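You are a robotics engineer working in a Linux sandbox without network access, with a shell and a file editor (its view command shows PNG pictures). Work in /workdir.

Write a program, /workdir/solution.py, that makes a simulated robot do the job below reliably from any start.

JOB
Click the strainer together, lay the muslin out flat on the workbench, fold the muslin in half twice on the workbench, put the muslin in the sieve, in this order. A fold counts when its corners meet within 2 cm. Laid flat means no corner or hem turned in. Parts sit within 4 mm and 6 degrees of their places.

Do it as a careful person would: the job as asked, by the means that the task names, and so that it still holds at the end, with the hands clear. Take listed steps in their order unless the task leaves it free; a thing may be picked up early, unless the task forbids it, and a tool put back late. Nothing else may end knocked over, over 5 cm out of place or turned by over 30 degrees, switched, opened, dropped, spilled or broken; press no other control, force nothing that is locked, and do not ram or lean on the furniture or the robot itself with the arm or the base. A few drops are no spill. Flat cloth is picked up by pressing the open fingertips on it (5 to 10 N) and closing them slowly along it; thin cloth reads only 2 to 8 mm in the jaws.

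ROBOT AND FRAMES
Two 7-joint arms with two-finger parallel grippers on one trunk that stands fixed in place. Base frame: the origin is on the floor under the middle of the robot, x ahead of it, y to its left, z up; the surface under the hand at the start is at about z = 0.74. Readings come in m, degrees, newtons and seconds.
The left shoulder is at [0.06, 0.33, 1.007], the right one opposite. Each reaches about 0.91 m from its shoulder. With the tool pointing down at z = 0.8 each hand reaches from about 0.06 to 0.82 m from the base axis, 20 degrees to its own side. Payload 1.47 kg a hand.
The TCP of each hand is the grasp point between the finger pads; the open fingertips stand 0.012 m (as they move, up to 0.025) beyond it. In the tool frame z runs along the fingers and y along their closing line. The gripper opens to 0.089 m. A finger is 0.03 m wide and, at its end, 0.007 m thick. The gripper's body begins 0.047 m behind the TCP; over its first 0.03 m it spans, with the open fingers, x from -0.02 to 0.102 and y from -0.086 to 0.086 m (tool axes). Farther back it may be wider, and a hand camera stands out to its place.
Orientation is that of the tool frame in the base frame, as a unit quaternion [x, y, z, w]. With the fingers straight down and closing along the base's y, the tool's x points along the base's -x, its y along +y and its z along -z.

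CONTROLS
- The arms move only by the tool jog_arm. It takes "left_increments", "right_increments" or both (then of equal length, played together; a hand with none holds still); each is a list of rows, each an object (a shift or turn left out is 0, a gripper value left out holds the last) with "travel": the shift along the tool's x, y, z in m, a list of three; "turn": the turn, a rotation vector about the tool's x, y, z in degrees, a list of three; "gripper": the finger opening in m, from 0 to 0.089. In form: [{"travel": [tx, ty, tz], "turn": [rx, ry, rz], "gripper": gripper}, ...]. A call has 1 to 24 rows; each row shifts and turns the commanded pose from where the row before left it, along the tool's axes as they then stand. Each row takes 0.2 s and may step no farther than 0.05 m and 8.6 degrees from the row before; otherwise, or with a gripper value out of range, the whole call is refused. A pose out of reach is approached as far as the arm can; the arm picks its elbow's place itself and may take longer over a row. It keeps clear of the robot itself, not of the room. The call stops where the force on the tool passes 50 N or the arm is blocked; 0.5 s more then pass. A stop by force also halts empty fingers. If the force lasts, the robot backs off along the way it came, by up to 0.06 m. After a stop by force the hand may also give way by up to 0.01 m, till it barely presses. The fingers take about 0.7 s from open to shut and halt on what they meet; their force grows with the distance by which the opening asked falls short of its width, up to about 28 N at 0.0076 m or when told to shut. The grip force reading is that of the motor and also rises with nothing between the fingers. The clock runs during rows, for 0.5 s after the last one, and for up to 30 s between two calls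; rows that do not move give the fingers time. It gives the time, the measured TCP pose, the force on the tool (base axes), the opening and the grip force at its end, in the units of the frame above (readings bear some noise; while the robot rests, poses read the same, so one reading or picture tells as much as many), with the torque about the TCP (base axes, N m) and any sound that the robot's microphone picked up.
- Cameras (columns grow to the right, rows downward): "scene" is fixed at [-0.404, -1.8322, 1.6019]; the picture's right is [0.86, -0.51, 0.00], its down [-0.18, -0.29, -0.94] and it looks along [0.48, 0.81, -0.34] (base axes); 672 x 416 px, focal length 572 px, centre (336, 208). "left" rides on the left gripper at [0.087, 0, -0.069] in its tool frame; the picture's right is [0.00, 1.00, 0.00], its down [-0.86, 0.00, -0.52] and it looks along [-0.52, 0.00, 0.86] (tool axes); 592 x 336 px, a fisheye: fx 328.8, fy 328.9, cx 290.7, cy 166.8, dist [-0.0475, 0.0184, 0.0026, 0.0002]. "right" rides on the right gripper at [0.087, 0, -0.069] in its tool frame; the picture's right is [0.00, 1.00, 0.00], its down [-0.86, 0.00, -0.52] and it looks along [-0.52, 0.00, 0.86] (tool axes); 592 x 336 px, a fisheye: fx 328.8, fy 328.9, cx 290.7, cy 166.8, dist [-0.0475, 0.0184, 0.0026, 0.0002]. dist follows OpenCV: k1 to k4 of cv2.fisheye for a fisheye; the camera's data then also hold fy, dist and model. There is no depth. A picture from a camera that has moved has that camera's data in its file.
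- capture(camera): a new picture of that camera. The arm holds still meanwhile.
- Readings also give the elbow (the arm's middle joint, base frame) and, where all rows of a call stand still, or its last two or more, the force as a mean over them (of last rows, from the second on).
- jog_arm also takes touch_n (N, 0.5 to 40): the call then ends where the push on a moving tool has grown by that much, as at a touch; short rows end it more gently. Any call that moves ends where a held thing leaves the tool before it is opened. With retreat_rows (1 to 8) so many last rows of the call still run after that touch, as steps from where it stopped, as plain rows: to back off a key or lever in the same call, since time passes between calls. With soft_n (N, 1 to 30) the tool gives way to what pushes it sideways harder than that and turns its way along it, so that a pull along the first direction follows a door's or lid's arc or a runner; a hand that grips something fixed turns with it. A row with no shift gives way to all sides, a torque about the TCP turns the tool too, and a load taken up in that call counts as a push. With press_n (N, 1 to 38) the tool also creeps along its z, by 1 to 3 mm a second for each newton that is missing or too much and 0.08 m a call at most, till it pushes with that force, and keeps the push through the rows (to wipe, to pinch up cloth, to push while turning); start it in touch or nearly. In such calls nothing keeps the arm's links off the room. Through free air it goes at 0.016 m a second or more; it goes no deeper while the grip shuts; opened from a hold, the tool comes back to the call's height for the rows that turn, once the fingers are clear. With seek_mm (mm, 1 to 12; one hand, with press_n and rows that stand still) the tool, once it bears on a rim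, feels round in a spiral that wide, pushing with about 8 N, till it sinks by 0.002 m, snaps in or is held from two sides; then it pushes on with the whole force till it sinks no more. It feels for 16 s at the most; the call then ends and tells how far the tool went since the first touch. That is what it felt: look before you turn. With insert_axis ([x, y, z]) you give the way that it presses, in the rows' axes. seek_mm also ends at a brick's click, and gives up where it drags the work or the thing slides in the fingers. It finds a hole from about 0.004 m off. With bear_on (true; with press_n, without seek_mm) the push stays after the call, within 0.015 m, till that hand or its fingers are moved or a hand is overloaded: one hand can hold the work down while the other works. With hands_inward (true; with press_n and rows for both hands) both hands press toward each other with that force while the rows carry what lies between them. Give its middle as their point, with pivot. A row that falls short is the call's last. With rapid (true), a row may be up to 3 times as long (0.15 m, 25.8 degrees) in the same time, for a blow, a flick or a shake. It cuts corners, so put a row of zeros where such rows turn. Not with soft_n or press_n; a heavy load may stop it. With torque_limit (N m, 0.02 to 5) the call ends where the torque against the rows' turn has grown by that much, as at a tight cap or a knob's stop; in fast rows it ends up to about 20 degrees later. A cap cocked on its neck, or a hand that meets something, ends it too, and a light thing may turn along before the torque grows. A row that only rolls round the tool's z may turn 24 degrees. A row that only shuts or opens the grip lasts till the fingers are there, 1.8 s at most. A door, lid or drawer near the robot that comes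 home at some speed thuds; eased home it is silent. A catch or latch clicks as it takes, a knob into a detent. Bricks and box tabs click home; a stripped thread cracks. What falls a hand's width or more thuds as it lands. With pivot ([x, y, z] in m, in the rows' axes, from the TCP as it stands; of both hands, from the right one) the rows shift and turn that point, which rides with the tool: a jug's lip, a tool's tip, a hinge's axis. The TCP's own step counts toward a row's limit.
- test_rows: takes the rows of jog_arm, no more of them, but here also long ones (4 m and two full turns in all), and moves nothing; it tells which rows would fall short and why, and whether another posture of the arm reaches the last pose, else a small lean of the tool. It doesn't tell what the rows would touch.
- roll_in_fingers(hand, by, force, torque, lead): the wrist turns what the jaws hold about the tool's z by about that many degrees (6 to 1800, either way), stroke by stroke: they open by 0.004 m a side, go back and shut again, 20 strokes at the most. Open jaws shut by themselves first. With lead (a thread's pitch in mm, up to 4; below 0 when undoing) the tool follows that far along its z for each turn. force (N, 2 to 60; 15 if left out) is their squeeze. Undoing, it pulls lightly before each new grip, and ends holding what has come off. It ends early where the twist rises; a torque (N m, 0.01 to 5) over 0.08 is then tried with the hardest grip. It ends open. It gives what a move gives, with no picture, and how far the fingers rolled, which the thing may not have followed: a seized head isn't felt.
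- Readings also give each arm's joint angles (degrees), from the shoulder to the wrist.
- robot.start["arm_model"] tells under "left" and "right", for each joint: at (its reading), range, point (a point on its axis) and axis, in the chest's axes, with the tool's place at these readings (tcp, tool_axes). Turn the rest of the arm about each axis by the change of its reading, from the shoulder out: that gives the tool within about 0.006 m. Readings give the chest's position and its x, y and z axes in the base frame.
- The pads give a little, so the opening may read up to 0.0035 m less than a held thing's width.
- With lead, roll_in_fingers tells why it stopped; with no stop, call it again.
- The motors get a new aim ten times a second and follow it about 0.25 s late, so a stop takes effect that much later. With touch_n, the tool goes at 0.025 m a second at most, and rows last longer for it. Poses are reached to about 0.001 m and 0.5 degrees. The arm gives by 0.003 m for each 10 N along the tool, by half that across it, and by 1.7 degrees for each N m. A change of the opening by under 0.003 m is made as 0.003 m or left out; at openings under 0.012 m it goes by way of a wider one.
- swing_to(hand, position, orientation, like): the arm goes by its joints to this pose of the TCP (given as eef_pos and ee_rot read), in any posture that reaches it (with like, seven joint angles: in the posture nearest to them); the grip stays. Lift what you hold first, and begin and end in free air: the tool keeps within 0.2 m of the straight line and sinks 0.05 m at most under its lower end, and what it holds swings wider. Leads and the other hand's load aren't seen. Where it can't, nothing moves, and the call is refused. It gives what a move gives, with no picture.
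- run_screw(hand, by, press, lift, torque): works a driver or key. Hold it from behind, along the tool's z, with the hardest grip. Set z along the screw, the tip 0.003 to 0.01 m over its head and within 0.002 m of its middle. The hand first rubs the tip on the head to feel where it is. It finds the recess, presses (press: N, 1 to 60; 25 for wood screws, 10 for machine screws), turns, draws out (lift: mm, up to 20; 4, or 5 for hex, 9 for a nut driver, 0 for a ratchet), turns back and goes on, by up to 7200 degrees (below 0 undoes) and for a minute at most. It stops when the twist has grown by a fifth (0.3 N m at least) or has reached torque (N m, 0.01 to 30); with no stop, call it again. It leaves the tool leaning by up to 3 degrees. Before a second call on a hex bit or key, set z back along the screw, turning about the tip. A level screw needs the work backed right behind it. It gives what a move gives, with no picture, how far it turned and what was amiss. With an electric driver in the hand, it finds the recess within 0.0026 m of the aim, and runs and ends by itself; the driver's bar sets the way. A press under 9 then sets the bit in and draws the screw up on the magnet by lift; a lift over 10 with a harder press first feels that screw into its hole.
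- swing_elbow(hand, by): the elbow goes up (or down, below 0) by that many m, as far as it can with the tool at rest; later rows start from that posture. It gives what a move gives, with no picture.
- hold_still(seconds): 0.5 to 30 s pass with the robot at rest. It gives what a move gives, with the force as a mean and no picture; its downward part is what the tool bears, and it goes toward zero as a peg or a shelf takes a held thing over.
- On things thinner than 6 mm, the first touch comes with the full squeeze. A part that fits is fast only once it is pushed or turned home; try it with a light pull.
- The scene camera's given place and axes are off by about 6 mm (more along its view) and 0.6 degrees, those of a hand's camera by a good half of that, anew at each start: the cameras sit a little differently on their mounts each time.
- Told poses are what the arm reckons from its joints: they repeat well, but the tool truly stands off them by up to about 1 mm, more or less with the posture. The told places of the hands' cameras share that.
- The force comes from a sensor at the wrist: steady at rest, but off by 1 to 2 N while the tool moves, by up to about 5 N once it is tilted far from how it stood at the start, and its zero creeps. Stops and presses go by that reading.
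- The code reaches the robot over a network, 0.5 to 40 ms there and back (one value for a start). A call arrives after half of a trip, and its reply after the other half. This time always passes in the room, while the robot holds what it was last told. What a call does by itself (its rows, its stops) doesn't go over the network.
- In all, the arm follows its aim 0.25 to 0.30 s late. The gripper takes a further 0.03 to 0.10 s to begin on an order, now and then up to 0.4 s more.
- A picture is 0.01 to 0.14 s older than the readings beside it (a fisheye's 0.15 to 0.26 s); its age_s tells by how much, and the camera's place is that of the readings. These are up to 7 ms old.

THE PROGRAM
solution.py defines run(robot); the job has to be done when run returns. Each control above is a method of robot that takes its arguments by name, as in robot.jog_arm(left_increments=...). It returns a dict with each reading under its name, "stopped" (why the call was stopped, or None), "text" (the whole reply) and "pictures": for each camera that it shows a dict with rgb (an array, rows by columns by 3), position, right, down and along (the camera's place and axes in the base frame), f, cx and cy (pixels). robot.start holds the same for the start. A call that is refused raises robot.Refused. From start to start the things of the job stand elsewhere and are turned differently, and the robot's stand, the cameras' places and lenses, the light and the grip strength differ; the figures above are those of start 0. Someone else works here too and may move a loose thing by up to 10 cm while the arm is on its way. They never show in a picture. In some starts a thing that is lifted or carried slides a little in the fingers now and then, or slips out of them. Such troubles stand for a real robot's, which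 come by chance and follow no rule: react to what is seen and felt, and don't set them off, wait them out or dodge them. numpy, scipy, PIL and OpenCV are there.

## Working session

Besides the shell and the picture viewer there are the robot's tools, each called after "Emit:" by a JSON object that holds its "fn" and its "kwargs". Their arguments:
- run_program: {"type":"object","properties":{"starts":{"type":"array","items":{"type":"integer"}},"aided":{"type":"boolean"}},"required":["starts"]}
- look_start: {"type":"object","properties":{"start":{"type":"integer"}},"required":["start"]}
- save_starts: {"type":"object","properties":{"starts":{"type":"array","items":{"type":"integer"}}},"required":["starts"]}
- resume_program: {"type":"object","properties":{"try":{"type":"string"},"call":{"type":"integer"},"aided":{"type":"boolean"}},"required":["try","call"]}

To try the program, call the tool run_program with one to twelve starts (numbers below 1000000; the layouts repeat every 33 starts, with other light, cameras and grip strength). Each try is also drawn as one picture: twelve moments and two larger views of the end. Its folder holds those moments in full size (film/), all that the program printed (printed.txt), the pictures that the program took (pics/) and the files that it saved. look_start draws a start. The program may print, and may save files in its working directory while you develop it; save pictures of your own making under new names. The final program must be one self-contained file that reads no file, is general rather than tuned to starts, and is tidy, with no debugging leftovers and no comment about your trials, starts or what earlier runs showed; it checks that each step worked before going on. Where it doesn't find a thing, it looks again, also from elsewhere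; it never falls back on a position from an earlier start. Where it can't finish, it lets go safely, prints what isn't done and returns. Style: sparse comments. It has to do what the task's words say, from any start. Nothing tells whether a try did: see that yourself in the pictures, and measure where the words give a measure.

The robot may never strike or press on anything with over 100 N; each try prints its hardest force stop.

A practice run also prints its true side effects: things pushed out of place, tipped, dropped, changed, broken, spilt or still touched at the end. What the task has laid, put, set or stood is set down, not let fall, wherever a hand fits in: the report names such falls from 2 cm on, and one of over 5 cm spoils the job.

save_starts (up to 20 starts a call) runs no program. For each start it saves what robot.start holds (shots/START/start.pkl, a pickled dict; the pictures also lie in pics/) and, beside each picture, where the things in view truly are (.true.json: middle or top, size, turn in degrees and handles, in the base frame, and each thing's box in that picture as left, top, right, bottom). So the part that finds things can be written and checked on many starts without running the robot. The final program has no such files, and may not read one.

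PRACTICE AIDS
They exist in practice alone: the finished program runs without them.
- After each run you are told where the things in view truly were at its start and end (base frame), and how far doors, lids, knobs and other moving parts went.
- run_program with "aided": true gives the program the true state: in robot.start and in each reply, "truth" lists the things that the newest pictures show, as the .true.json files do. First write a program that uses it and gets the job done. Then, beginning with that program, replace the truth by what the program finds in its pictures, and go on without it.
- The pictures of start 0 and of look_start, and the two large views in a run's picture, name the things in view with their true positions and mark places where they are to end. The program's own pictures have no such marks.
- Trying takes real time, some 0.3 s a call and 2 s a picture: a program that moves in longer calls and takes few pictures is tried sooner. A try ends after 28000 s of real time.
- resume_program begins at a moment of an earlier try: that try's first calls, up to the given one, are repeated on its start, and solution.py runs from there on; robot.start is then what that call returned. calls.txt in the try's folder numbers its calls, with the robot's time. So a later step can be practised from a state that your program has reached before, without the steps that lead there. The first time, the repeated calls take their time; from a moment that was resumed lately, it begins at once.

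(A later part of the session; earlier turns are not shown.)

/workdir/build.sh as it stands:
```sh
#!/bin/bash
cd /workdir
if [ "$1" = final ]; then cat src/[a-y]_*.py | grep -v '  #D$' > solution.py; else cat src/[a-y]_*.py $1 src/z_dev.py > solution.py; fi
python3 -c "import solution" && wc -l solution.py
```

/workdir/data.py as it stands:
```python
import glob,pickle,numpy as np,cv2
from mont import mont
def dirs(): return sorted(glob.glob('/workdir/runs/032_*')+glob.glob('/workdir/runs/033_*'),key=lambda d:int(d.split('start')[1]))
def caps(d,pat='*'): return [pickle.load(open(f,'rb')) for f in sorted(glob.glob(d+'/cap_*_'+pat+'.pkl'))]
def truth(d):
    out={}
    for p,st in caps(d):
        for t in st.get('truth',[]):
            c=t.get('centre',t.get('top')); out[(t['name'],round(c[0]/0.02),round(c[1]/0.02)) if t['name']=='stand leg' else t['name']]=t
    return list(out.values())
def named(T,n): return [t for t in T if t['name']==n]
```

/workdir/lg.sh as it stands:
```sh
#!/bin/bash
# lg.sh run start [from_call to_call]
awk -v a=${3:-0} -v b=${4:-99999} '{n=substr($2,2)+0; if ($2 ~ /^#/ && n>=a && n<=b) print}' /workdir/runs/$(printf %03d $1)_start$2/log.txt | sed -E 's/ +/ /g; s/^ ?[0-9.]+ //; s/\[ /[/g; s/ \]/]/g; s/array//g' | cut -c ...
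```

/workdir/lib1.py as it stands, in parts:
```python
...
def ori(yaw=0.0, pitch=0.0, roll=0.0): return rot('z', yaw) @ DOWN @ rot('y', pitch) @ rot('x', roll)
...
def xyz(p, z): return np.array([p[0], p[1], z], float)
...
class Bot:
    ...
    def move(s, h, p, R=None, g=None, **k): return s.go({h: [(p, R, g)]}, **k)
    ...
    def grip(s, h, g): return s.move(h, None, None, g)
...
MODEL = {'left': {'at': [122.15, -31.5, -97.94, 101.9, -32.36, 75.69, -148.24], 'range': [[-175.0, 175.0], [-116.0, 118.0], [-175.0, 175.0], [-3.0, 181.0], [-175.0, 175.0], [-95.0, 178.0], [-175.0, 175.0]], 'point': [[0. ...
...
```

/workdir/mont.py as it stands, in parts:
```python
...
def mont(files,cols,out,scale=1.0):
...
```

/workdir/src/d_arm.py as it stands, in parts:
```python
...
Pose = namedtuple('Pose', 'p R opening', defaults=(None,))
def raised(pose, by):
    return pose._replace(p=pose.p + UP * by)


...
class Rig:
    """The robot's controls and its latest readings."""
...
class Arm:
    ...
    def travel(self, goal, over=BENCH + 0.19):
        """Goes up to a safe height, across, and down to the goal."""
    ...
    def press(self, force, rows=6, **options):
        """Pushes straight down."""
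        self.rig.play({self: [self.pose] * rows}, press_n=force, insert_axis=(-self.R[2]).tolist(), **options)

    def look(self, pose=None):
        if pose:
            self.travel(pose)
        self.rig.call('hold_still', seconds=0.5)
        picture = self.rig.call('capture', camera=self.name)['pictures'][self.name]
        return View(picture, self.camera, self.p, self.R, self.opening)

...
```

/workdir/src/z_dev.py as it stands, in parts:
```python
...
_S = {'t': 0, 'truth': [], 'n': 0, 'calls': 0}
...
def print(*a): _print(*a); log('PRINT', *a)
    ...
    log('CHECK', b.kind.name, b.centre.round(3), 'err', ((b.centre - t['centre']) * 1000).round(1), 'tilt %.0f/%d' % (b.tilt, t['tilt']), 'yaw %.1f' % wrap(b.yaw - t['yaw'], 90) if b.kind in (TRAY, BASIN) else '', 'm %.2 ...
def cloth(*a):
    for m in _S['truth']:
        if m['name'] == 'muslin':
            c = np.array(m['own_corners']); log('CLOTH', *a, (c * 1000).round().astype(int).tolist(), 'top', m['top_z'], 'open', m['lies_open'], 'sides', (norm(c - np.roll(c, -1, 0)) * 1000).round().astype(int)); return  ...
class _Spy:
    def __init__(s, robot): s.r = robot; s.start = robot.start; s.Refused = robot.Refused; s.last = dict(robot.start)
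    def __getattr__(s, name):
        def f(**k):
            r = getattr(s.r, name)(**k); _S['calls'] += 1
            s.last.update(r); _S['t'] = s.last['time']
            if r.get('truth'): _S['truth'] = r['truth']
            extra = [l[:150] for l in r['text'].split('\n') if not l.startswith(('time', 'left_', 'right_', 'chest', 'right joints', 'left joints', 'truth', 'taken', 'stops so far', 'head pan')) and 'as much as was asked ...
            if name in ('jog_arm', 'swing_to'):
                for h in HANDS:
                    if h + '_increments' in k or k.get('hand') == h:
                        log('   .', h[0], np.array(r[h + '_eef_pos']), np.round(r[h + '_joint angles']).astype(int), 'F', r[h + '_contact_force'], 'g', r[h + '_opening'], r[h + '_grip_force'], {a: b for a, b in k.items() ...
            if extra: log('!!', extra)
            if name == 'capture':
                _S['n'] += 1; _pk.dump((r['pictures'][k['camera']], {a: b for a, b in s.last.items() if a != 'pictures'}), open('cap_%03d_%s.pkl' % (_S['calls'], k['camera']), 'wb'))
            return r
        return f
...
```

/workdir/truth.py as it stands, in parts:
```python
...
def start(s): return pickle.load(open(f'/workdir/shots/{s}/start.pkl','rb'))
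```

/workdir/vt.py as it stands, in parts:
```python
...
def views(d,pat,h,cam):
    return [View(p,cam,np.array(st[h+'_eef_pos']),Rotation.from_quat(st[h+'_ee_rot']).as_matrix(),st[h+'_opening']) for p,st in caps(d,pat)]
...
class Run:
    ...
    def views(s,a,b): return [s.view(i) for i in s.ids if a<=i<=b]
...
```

```bash
cd /workdir && sed -n 8,24p runs/031_start7/log.txt | grep -v 'stops so far: 1, the hardest at 50 N.\]$' | cut -c1-190;  sed -n 15,24p runs/031_start7/log.txt | grep -n snap; awk '/^def run\(robot\)/{f=1} f' runs/029_start7/solution.py | tail -22 | cut -c1-170;  cut -c1-250 runs/029_start7/printed.txt | grep -v '^ *\[\]' | tail -14; python3 -c "
from vt import *
r=Run(36,29); V=r.views(18,40)
mont([v.rgb[...,::-1].astype(np.uint8) for v in V[:6]],3,'tmp/m.jpg',1)"
```

```text
   left at [ 0.4629 -0.0502  0.8654] err [-0.2 -0.4  0.9] [ 0.  -0.1  0. ] [ 19  24  27 105 -14  54  53] F [-0.3, -0.3, 0.1] g 0.0 19.1 t 188.7 wall 4
   left at [ 0.4635 -0.0501  0.861 ] err [ 0.6  0.1 -4.4] [-0.  -0.1  0.1] [ 19  25  27 105 -14  53  52] F [-2.2, 2.6, 8.9] g 0.0 18.2 t 190.5 wall 6
   left at [ 0.4641 -0.0506  0.8608] err [ 0.6 -0.5 -0.2] [-0.1  0.1  0.1] [ 19  25  27 105 -14  53  52] F [-2.8, 4.0, 13.9] g 0.0 17.9 t 192.2 wall 9
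   left at [ 0.4647 -0.0517  0.8605] err [ 0.6 -1.1 -0.3] [-0.2  0.  -0. ] [ 19  25  27 105 -14  53  52] F [-4.4, 5.1, 24.1] g 0.0 17.7 t 194.0 wall 11
   left at [ 0.4665 -0.0535  0.8601] err [ 1.8 -1.8 -0.4] [-0.1  0.  -0. ] [ 20  26  27 104 -14  53  52] F [-6.8, 7.6, 37.6] g 0.0 18.0 t 195.7 wall 14
   left at [ 0.4597 -0.0459  0.8808] err [ -3.4   3.9 -24.2] [ 0.6 -0.   0. ] [ 19  22  27 106 -12  55  52] F [0.0, -0.2, -0.3] g 0.0 19.9 t 196.7 wall 15
   left at [ 0.3044 -0.0502  0.865 ] err [-0.8 -1.1  0.5] [-0.  -0.1  0.1] [ 23   6  34 129  -5  46  60] F [-0.2, -0.1, 0.1] g 0.0 19.4 t 198.4 wall 17
   left at [ 0.3058 -0.051   0.8595] err [ 1.4 -0.8 -5.5] [-0.2  0.   0.1] [ 23   7  34 129  -5  45  61] F [-1.5, 1.1, 7.9] g 0.0 17.8 t 200.2 wall 20
   left at [ 0.3062 -0.0523  0.8584] err [ 0.4 -1.3 -1.1] [-0.2  0.2 -0.1] [ 24   7  34 130  -6  45  61] F [-2.4, 1.9, 15.0] g 0.0 17.4 t 201.9 wall 23
3:   !! ['heard: snap', 'stops so far: 1, the hardest at 50 N']
9:   !! ['heard: snap', 'stops so far: 1, the hardest at 50 N']
        plug = t['name'] == 'drain plug'
        top = t['foot_top_z'][1]; p = xyz(t['centre'], top + (0.012 if plug else -0.015))
        R = ori(-45 if plug else -90)
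        if plug: R = ori(180)
        b.swing(h, p + UP * 0.1, R)
        b.move(h, p + UP * 0.06, R, 0.04); b.cap(h)
        b.move(h, p, R, 0.04, step=0.02); b.cap(h)
        b.grip(h, 0); txt()
        below = p[2] - t['foot_top_z'][0]
        b.move(h, p + UP * 0.1); b.cap(h); rep('held', t['name'])
        b.cap('right')
        B = b.thing('catch basin')[0]; c = np.array(B['centre']); a = (B['yaw'] + 45) % 90 - 45
        s = c + rot('z', a) @ [sx * 0.084 + off, sy * 0.084, 0]; zt = 0.754 if plug else 0.767
        R = ori(-90)
        b.move(h, xyz(s, p[2] + 0.1), R)
        b.move(h, xyz(s, zt + below + 0.006)); b.cap(h); b.cap('right')
        b.move(h, xyz(s, zt + below - 0.03), touch_n=4, step=0.002); txt()
        b.cap(h); b.cap('right'); rep('touch', t['name'], 'catch basin')
        b.play({h: [(b.pos(h), b.rot(h))] * 10}, press_n=30, seek_mm=5); txt()
        b.cap(h); b.cap('right'); rep('seek', t['name'], 'catch basin')
        b.grip(h, 0.04); b.move(h, b.pos(h) + UP * 0.1)
        b.cap('right'); rep('free', t['name'], 'catch basin')
    ['the left tool went since the first touch: [0.0016, 0.0052, -0.0001]'] [ 0.2965 -0.0446  0.8139] [-3.8  1.3 10.3] 0.0216
seek 97.8 [('catch basin', [0.381, 0.034, 0.758], -92.0, 0), ('stand leg', [0.347, 0.491, 0.79], -60.0, 0), ('stand leg', [0.313, 0.399, 0.79], -170.0, 0), ('stand leg', [0.296, -0.044, 0.788], -54.0, 0), ('stand leg', [0.46, -0.051, 0.788], 113.0, 0
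free 101.1 [('catch basin', [0.381, 0.034, 0.758], -92.0, 0), ('stand leg', [0.347, 0.491, 0.79], -60.0, 0), ('stand leg', [0.313, 0.399, 0.79], -170.0, 0), ('stand leg', [0.296, -0.044, 0.788], -54.0, 0), ('stand leg', [0.46, -0.051, 0.788], 113.0, 
held 107.7 [('stand leg', [0.347, 0.491, 0.79], -60.0, 0), ('stand leg', [0.313, 0.399, 0.89], -170.0, 1), ('stand leg', [0.296, -0.044, 0.788], -54.0, 0), ('stand leg', [0.46, -0.051, 0.788], 113.0, 0)]
    ["stopped in row 5 (left hand): the force on the tool changed by as much as was asked; the commanded pose now lies on the row's line, as far along as the tool got"] [0.4708 0.1152 0.8342] [0.  0.1 0. ] 0.0216
touch 112.7 [('catch basin', [0.381, 0.034, 0.758], -92.0, 0), ('stand leg', [0.347, 0.491, 0.79], -60.0, 0), ('stand leg', [0.471, 0.116, 0.809], -170.0, 1), ('stand leg', [0.296, -0.044, 0.788], -54.0, 0), ('stand leg', [0.46, -0.051, 0.788], 113.0
    ['the left tool went since the first touch: [-0.0016, -0.0015, -0.0222]', 'heard: snap', 'stopped in row 10 (left hand): it sank and bears again, or is held from two sides; the commanded pose is now the measured one'] [0.4698 0.1135 0.8119] [-1.1
seek 118.2 [('catch basin', [0.384, 0.036, 0.758], -92.0, 0), ('stand leg', [0.347, 0.491, 0.79], -60.0, 0), ('stand leg', [0.469, 0.114, 0.787], -170.0, 0), ('stand leg', [0.299, -0.042, 0.788], -54.0, 0), ('stand leg', [0.463, -0.049, 0.788], 112.0
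free 120.5 [('catch basin', [0.384, 0.036, 0.758], -92.0, 0), ('stand leg', [0.347, 0.491, 0.79], -60.0, 0), ('stand leg', [0.469, 0.114, 0.787], -170.0, 0), ('stand leg', [0.299, -0.042, 0.788], -54.0, 0), ('stand leg', [0.463, -0.05, 0.788], 112.0,
held 128.6 [('stand leg', [0.346, 0.491, 0.89], -60.0, 1), ('stand leg', [0.469, 0.114, 0.787], -170.0, 0), ('stand leg', [0.299, -0.042, 0.788], -54.0, 0), ('stand leg', [0.463, -0.05, 0.788], 112.0, 0)]
touch 135.9 [('catch basin', [0.384, 0.036, 0.758], -92.0, 0), ('stand leg', [-0.128, 0.746, 0.011], 58.0, 90), ('stand leg', [0.469, 0.114, 0.787], -170.0, 0), ('stand leg', [0.299, -0.042, 0.788], -54.0, 0), ('stand leg', [0.463, -0.05, 0.788], 112
    ['the left tool went since the first touch: [0.0005, -0.0058, 0.0]'] [0.3084 0.1173 0.7922] [2.2 0.4 6.8] 0.0
seek 153.7 [('catch basin', [0.386, 0.032, 0.758], -91.0, 0), ('stand leg', [-0.128, 0.746, 0.011], 58.0, 90), ('stand leg', [0.47, 0.112, 0.787], -169.0, 0), ('stand leg', [0.303, -0.048, 0.788], -53.0, 0), ('stand leg', [0.467, -0.052, 0.788], 113.
free 156.5 [('catch basin', [0.381, 0.035, 0.758], -89.0, 0), ('stand leg', [-0.128, 0.746, 0.011], 58.0, 90), ('stand leg', [0.462, 0.118, 0.787], -167.0, 0), ('stand leg', [0.3, -0.047, 0.788], -51.0, 0), ('stand leg', [0.464, -0.046, 0.788], 116.0
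```

View /workdir/tmp/m.jpg

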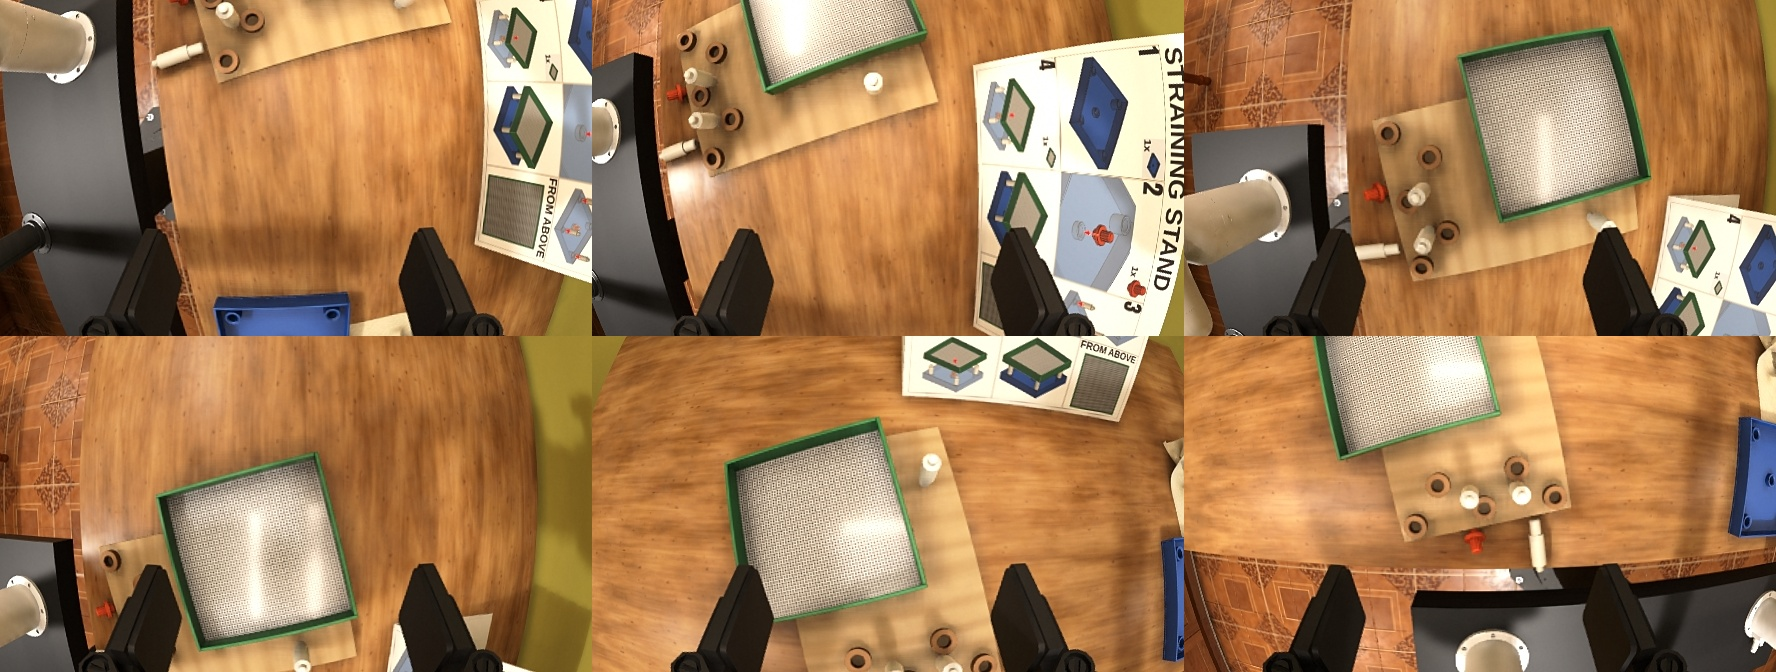

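```bash
cd /workdir && ./lg.sh 36 14 | grep -m3 -A4 'tray stop' | head -8; cat >> src/z_dev.py <<'E'
E
python3 - <<'E'
import re
s=open('/workdir/lib1.py').read()
m=re.search(r'^MODEL = .*$',s,re.M).group(0)
z=open('/workdir/src/z_dev.py').read()
z=z.replace("class _Spy:",m+"\nclass _Spy:")
z=z.replace("    def __init__(s, robot): s.r = robot; s.start = robot.start; s.Refused = robot.Refused; s.last = dict(robot.start)",
"""    def __init__(s, robot):
        s.r = robot; s.start = dict(robot.start); s.Refused = robot.Refused; s.last = dict(robot.start)
        if 'arm_model' not in s.start: s.start.update(s.hold_still(seconds=0.5), arm_model=MODEL)""")
z=z.replace("def cloth(*a):","def true(name): return [t for t in _S['truth'] if t['name'] == name]\ndef cloth(*a):")
open('/workdir/src/z_dev.py','w').write(z)
E
cat > x1.py <<'E'
def run(robot):
    rig = Rig(robot); a = rig.left
    def rep(t):
        rig.right.look(); print(t, a.p, a.force, rig.snapped, [(x['centre'], x['yaw'], x['tilt']) for x in true('mesh tray') + true('catch basin')])
        return np.array(true('mesh tray')[0]['centre'])
    c = rep('start')
    for d in ((0, 0), (0.078, 0.078), (-0.078, -0.078)):
        pose = Pose(xyz(c[:2] + d, 0.865), ori(90), 0)
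        a.travel(pose)
        for n in (26, 38):
            a.press(n, 16); c = rep(n)
        a.move(raised(a.pose, 0.06))
    hold = Pose(xyz(c[:2] + [0, 0.11], 0.866), ori(180), 0.03)
    a.travel(hold); a.grip(0); a.move(raised(hold, 0.008)._replace(opening=None), step=0.002); rep('lifted')
E
./build.sh x1.py
```

```text
#371 tray stop [0.661 -0.3807 0.2265]
#372 . l [0.409 -0.0852 0.8659] [-70 -56 99 103 57 75 14] F [-0.2, -0.2, 0.5] g 0.03 0.1 
#373 . l [0.4086 -0.0849 0.9409] [-68 -52 93 98 52 83 16] F [-0.3, -0.2, 0.4] g 0.03 0.0 
#374 . l [0.4874 0.1006 0.8983] [-80 -31 100 118 35 61 -87] F [0.0, -0.2, 0.3] g 0.0 22.4 
#375 . l [0.4861 0.1007 0.8589] [-84 -33 106 120 39 56 -89] F [-0.2, -0.2, 1.0] g 0.0 22.2 {'touch_n': 4}
--
#445 tray stop [-0.0631 0.5244 0.3101]
#446 . l [0.5239 0.005 0.8666] [-7 36 51 98 -31 62 -35] F [-0.1, -0.2, 0.7] g 0.03 0.1 
1377 solution.py
```

```bash
cd /workdir && ls && ls src && wc -l src/*.py && cat x1.py && cat build.sh
```

```text
build.sh
data.py
e1.py
e2.py
ed.py
feat.py
lay.py
lg.sh
lib0.py
lib1.py
mont.py
pics
runs
shots
show.py
solution.py
src
start0
t1.py
t10.py
t11.py
t12.py
t13.py
t14.py
t15.py
t2.py
t3.py
t4.py
t5.py
t6.py
t7.py
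t8.py
t9.py
tmp
truth.py
vt.py
x1.py
a_base.py
b_view.py
c_find.py
d_arm.py
e_bench.py
f_build.py
y_run.py
z_dev.py
  146 src/a_base.py
  209 src/b_view.py
  183 src/c_find.py
  216 src/d_arm.py
  131 src/e_bench.py
  423 src/f_build.py
    8 src/y_run.py
   47 src/z_dev.py
 1363 total
def run(robot):
    rig = Rig(robot); a = rig.left
    def rep(t):
        rig.right.look(); print(t, a.p, a.force, rig.snapped, [(x['centre'], x['yaw'], x['tilt']) for x in true('mesh tray') + true('catch basin')])
        return np.array(true('mesh tray')[0]['centre'])
    c = rep('start')
    for d in ((0, 0), (0.078, 0.078), (-0.078, -0.078)):
        pose = Pose(xyz(c[:2] + d, 0.865), ori(90), 0)
        a.travel(pose)
        for n in (26, 38):
            a.press(n, 16); c = rep(n)
        a.move(raised(a.pose, 0.06))
    hold = Pose(xyz(c[:2] + [0, 0.11], 0.866), ori(180), 0.03)
    a.travel(hold); a.grip(0); a.move(raised(hold, 0.008)._replace(opening=None), step=0.002); rep('lifted')
#!/bin/bash
cd /workdir
if [ "$1" = final ]; then cat src/[a-y]_*.py | grep -v '  #D$' > solution.py; else cat src/[a-y]_*.py $1 src/z_dev.py > solution.py; fi
python3 -c "import solution" && wc -l solution.py
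```

```bash
cd /workdir && cat src/a_base.py src/b_view.py
```

```text
"""Clicks the strainer together, lays the muslin flat, folds it twice and puts it in the sieve."""
from collections import namedtuple
from functools import cache, cached_property

import cv2
import numpy as np
from scipy import ndimage
from scipy.spatial.transform import Rotation

HANDS = ('left', 'right')
BENCH = 0.74
BOARD = BENCH + 0.009
OPEN = 0.089
UP = np.array([0.0, 0.0, 1.0])
DOWN = np.diag([-1.0, 1.0, -1.0])
WRIST = 0.247
CAMERA = np.array([0.087, 0.0, -0.069])


class Failed(Exception):
    """A step did not work."""


class Short(Failed):
    """An arm did not get where it was sent."""


# ---------------------------------------------------------------- geometry

def norm(v):
    return np.linalg.norm(v, axis=-1)


def unit(v):
    v = np.asarray(v, float)
    return v / np.maximum(norm(v), 1e-12)[..., None]


def xyz(p, z):
    p = np.asarray(p, float)[..., :2]
    return np.concatenate([p, np.broadcast_to(z, p.shape[:-1])[..., None]], -1)


def heading(v):
    return np.degrees(np.arctan2(v[1], v[0]))


def toward(degrees):
    return np.array([np.cos(np.radians(degrees)), np.sin(np.radians(degrees)), 0.0])


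def wrap(degrees, period=360):
    return (degrees + period / 2) % period - period / 2


def turn(vector):
    return cv2.Rodrigues(np.radians(np.asarray(vector, float)))[0]


def turn_of(R):
    return Rotation.from_matrix(R).as_rotvec(degrees=True)


def spin(degrees):
    return turn(UP * degrees)


def swing(a, b):
    """Rotation vector of the shortest turn from direction a to direction b."""
    axis = np.cross(a, b)
    return unit(axis) * np.degrees(np.arctan2(norm(axis), np.dot(a, b)))


def ori(yaw, pitch=0.0, roll=0.0):
    return spin(yaw) @ DOWN @ turn([0, pitch, 0]) @ turn([roll, 0, 0])


def tip(opening):
    """How far the fingertips stand beyond the TCP."""
    return np.sqrt(0.055 ** 2 - (0.0355 - (OPEN - opening) / 2) ** 2) - 0.030


def lattice(*axes):
    return np.stack(np.meshgrid(*axes, indexing='ij'), -1).reshape(-1, len(axes)).astype(float)


def cylinder(radius, *heights):
    return np.array([toward(a) * radius + UP * z for z in heights for a in range(0, 360, 15)])


def slab(half, *heights):
    return lattice([-half, half], [-half, half], heights)


class Kind:
    """A sort of part: convex pieces about its z axis, its colour, and the tilts it can rest at."""

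    def __init__(self, name, colour, pieces, rests=(0,)):
        self.name, self.colour, self.pieces, self.rests = name, colour, pieces, rests
        self.points = np.concatenate(pieces)
        self.length = self.points[:, 2].max()


BASIN = Kind('basin', 'blue', [slab(0.110, 0, 0.036)])
TRAY = Kind('tray', 'green', [slab(0.112, 0.014, 0.048)])
LEG = Kind('leg', 'white', [cylinder(0.008, 0, 0.022), cylinder(0.011, 0.022, 0.070), cylinder(0.0055, 0.070, 0.082)],
           (0, 90))
PLUG = Kind('plug', 'red', [cylinder(0.008, 0, 0.010), cylinder(0.015, 0.010, 0.015), cylinder(0.0075, 0.015, 0.034)],
            (0, 52, 113))
PLANK = Kind('board', 'tan', [lattice([-0.1825, 0.1825], [-0.125, 0.125], [0.008, 0.009])])
HAND = Kind('hand', None, [lattice([-0.02, 0.02], [-0.06, 0.06], [-0.05, 0.03]), cylinder(0.075, -0.12, -0.32),
                           lattice([-0.03, 0.125], [-0.095, 0.095], [-0.04, -0.13])])
RINGS = np.array([[-0.157, -0.097, 0], [-0.157, 0, 0], [-0.157, 0.097, 0], [-0.109, -0.051, 0], [-0.109, 0.051, 0]])
SOCKETS = np.r_[[[0, 0, 0.006]], slab(0.082, 0.006)]
TRAY_SEAT = 0.076
MESH = 0.018


class Body:
    def __init__(self, kind, p, R, match=0.0):
        self.kind, self.p, self.R, self.match = kind, np.asarray(p, float), R, match

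    def place(self, points):
        return np.asarray(points) @ self.R.T + self.p

    def moved(self, shift=(0, 0, 0), vector=(0, 0, 0)):
        T = turn(vector)
        return Body(self.kind, self.centre + shift + T @ (self.p - self.centre), T @ self.R, self.match)

    @property
    def centre(self):
        return self.p + self.axis * self.kind.length / 2

    @property
    def axis(self):
        return self.R[:, 2]

    @property
    def tilt(self):
        return np.degrees(np.arccos(np.clip(self.axis[2], -1, 1)))

    @property
    def yaw(self):
        return heading(self.R[:, 0])


# ---------------------------------------------------------------- seeing

def ramp(x, low, high):
    return np.clip((x - low) / (high - low), 0, 1).astype(np.float32)


def sample(image, uv, outside=0.0):
    flat = np.reshape(uv, (-1, 2))
    values = ndimage.map_coordinates(image, [flat[:, 1], flat[:, 0]], order=1, cval=outside)
    return values.reshape(np.shape(uv)[:-1])


def fill_hull(image, points, value):
    hull = cv2.convexHull(np.round(np.clip(points, -4000, 4000) * 16).astype(np.int32))
    cv2.fillConvexPoly(image, hull, value, shift=4)


class Camera:
    """What has been learnt about a hand camera: its offset on the mount and how it renders the wood."""

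    def __init__(self):
        self.offset = np.zeros(6)
        self.wood = None


class View:
    """A fisheye picture with its camera and the hand that took it."""

    def __init__(self, picture, camera, tcp, tool, opening):
        self.rgb = np.asarray(picture['rgb'], np.float32)
        self.camera, self.tcp, self.tool, self.opening = camera, tcp, tool, opening
        self.told = np.array(picture['position'], float), np.array([picture[k] for k in ('right', 'down', 'along')]).T
        self.f = np.array([picture['f'], picture['fy']])
        self.c = np.array([picture['cx'], picture['cy']])
        self.lens = np.r_[np.array(picture['dist'])[::-1], 1]
        if camera.wood is None:
            camera.wood = self.wood_tint()

    def pose(self):
        p, R = self.told
        return p + R @ self.camera.offset[:3], R @ turn(self.camera.offset[3:])

    def project(self, points):
        p, R = self.pose()
        q = (np.asarray(points, float) - p) @ R
        r = np.maximum(norm(q[..., :2]), 1e-9)
        angle = np.minimum(np.arctan2(r, q[..., 2]), 1.6)
        return q[..., :2] * (angle * np.polyval(self.lens, angle ** 2) / r)[..., None] * self.f + self.c

    @cached_property
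    def clear(self):
        """1 where the fingers do not hide the scene."""
        mask = np.zeros(self.rgb.shape[:2], np.float32)
        mask[2:-2, 2:-2] = 1
        inner, end = self.opening / 2 - 0.004, tip(self.opening)
        for side in (-1, 1):
            finger = np.r_[lattice([-0.017, 0.017], [side * inner, side * (inner + 0.015)], [end + 0.004]),
                           lattice([-0.019, 0.019], [side * inner, side * (inner + 0.030)], [end - 0.060])]
            fill_hull(mask, self.project(finger @ self.tool.T + self.tcp), 0)
        return mask

    @cached_property
    def tint(self):
        """Blue against red, and green against both."""
        r, g, b = np.moveaxis(np.log(cv2.GaussianBlur(self.rgb, (0, 0), 0.7) + 6), 2, 0)
        return b - r, g - (r + b) / 2

    def wood_tint(self):
        pale, green = self.tint
        warm = (pale < -0.55) & (green > 0) & (green < 0.2) & (self.rgb[..., 0] > np.median(self.rgb[..., 0]))
        return np.median(pale[warm]), np.median(green[warm])

    @cached_property
    def pale(self):
        return self.tint[0] - self.camera.wood[0]

    @cached_property
    def greenish(self):
        return self.tint[1] - self.camera.wood[1]

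    @cached_property
    def blue(self):
        return ramp(self.pale, 0.5, 1.3) * ramp(self.rgb[..., 2], 4, 14)

    @cached_property
    def green(self):
        return ramp(self.greenish + self.pale / 2, 0.15, 0.65) * ramp(self.greenish, 0.0, 0.12)

    @cached_property
    def red(self):
        return ramp(-self.greenish - self.pale / 2, 0.10, 0.60)

    @cached_property
    def light(self):
        return cv2.GaussianBlur(self.rgb[..., 2], (0, 0), 0.7) / np.float32(np.percentile(self.rgb[..., 0], 75))

    @cached_property
    def white(self):
        return ramp(self.pale, 0, 0.9) * ramp(self.light, 0.1, 0.4) * ramp(-self.pale, -1.6, -1.1)

    @cached_property
    def plastic(self):
        return ramp(self.pale, 0.35, 0.70) * ramp(self.light, 0.3, 0.6) * ramp(-self.pale, -1.45, -1.15)

    @cached_property
    def tan(self):
        return ramp(self.pale, -0.1, 0.5)

    @cached_property
    def cloth(self):
        return ramp(self.pale + 2 * self.greenish, 0.15, 0.50)

    @cached_property
    def tone(self):
        return np.log(self.rgb[..., 1] + 6)

    def visible(self, blockers=()):
        mask = self.clear.copy()
        for body in blockers:
            for piece in body.kind.pieces:
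                points = body.place(piece)
                fill_hull(mask, self.project(((points[:, None] + points[::1 + len(points) // 9]) / 2).reshape(-1, 3)), 0)
        return cv2.erode(mask, np.ones((5, 5))) if blockers else mask

    def outline(self, body):
        """Points on the body's silhouette, in its own frame, and their outward normals in the picture."""
        eye, axes = self.pose()
        facing = turn(swing(axes[:, 2], unit(body.centre - eye))) @ axes

        def flat(points):
            q = (body.place(points) - eye) @ facing
            return q[:, :2] / np.maximum(q[:, 2:], 0.01) * self.f[0]

        rings = [p[cv2.convexHull(flat(p).astype(np.float32), returnPoints=False)[:, 0]] for p in body.kind.pieces]
        hulls = [flat(ring) for ring in rings]
        points, tangents = [], []
        for ring, hull in zip(rings, hulls):
            ends = np.cumsum(norm(np.roll(hull, -1, 0) - hull))
            at = np.interp(np.arange(0.5, ends[-1], max(2.0, ends[-1] / 160)), np.r_[0, ends], np.arange(len(ends) + 1))
            along = (np.roll(ring, -1, 0) - ring)[at.astype(int)]
            on = ring[at.astype(int)] + along * (at % 1)[:, None]
            keep = np.ones(len(on), bool)
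            for other in hulls:
                if other is not hull:
                    out = unit(np.roll(other, -1, 0) - other)[:, ::-1] * [1, -1]
                    keep &= ((flat(on)[:, None] - other) * out).sum(2).max(1) > 1.0
            points.append(on[keep])
            tangents.append(unit(along[keep]))
        points, tangents = np.concatenate(points), np.concatenate(tangents)
        along = self.project(body.place(points + tangents * 1e-4)) - self.project(body.place(points))
        return points, unit(along)[:, ::-1] * [1, -1]


def find_edges(view, colour, visible, uv, normals, reach):
    """Along each normal: how far off the colour ends, how clearly, and whether that is in sight."""
    steps = np.arange(-reach - 4, reach + 4.1, 0.5)
    line = uv[:, None] + normals[:, None] * steps[:, None]

    def slope(image, width):
        return ndimage.gaussian_filter1d(sample(image, line), width, axis=1, order=1, mode='nearest')

    fall = np.maximum(-slope(getattr(view, colour), 3.0) * 9, 0)
    sharp = norm(np.stack([slope(view.rgb[..., k], 1.3) for k in range(3)], -1)) * np.minimum(fall, 0.5)
    best = (sharp * np.exp(-0.5 * (steps / reach) ** 2))[:, 7:-7].argmax(1) + 7
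    rows = np.arange(len(uv))
    a, b, c = (sharp[rows, best + k] for k in (-1, 0, 1))
    offset = steps[best] + 0.5 * np.clip((c - a) / np.maximum(4 * b - 2 * a - 2 * c, 1e-6), -1, 1)
    near = np.abs(steps - offset[:, None] / 2) < np.abs(offset[:, None]) / 2 + 3
    return offset, fall[rows, best], (sample(visible, line) > 0.99).all(1, where=near)


def fit(body, views, freedom='xyzuvw', reaches=(10, 5, 2.5, 2), blockers=(), calibrate=False):
    """Moves the body (x, y, z: shifts; u, v, w: turns) till its silhouette lies on the edges in all views."""
    scale = np.array([0.001, 0.001, 0.001, 1, 1, 1])
    free = ['xyzuvw'.index(k) for k in freedom] + list(range(6, 13 if calibrate else 7))
    stiffness = np.array([0.05] * 6 + [4, 0.5, 0.5, 0.5, 5, 5, 5])[free]
    masks = [view.visible(blockers) for view in views]
    camera = views[0].camera
    for reach in reaches:
        pairs, weights, seen = [], [], 0
        for view, mask in zip(views, masks):
            points, normals = view.outline(body)
            uv = view.project(body.place(points))
            offset, strength, shown = find_edges(view, body.kind.colour, mask, uv, normals, reach)
            good = shown & (strength > 0.08)
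            seen += shown.sum()
            pairs.append((view, points[good], normals[good], (uv + normals * offset[:, None])[good]))
            weights.extend(np.minimum(strength[good] / 0.4, 1))
        if len(weights) < 12:
            return Body(body.kind, body.p, body.R)

        def misfit(x):
            camera.offset = x[7:] * scale
            moved = body.moved(x[:3] * 0.001, x[3:6])
            return np.concatenate([((v.project(moved.place(p)) - e) * n).sum(1) for v, p, n, e in pairs]) + x[6]

        x = np.r_[np.zeros(7), camera.offset / scale]
        errors = misfit(x)
        J = np.array([misfit(x + np.eye(13)[k] * 0.01) - errors for k in free]).T / 0.01
        for _ in range(6):
            w = weights / np.hypot(1, errors / (reach / 3))
            x[free] -= np.linalg.lstsq(np.r_[J * w[:, None], np.diag(stiffness)],
                                       np.r_[errors * w, x[free] * stiffness], rcond=None)[0]
            errors = misfit(x)
        body = body.moved(x[:3] * 0.001, x[3:6])
        body.match = (np.abs(errors) < 1.2).sum() / seen
    return body
```

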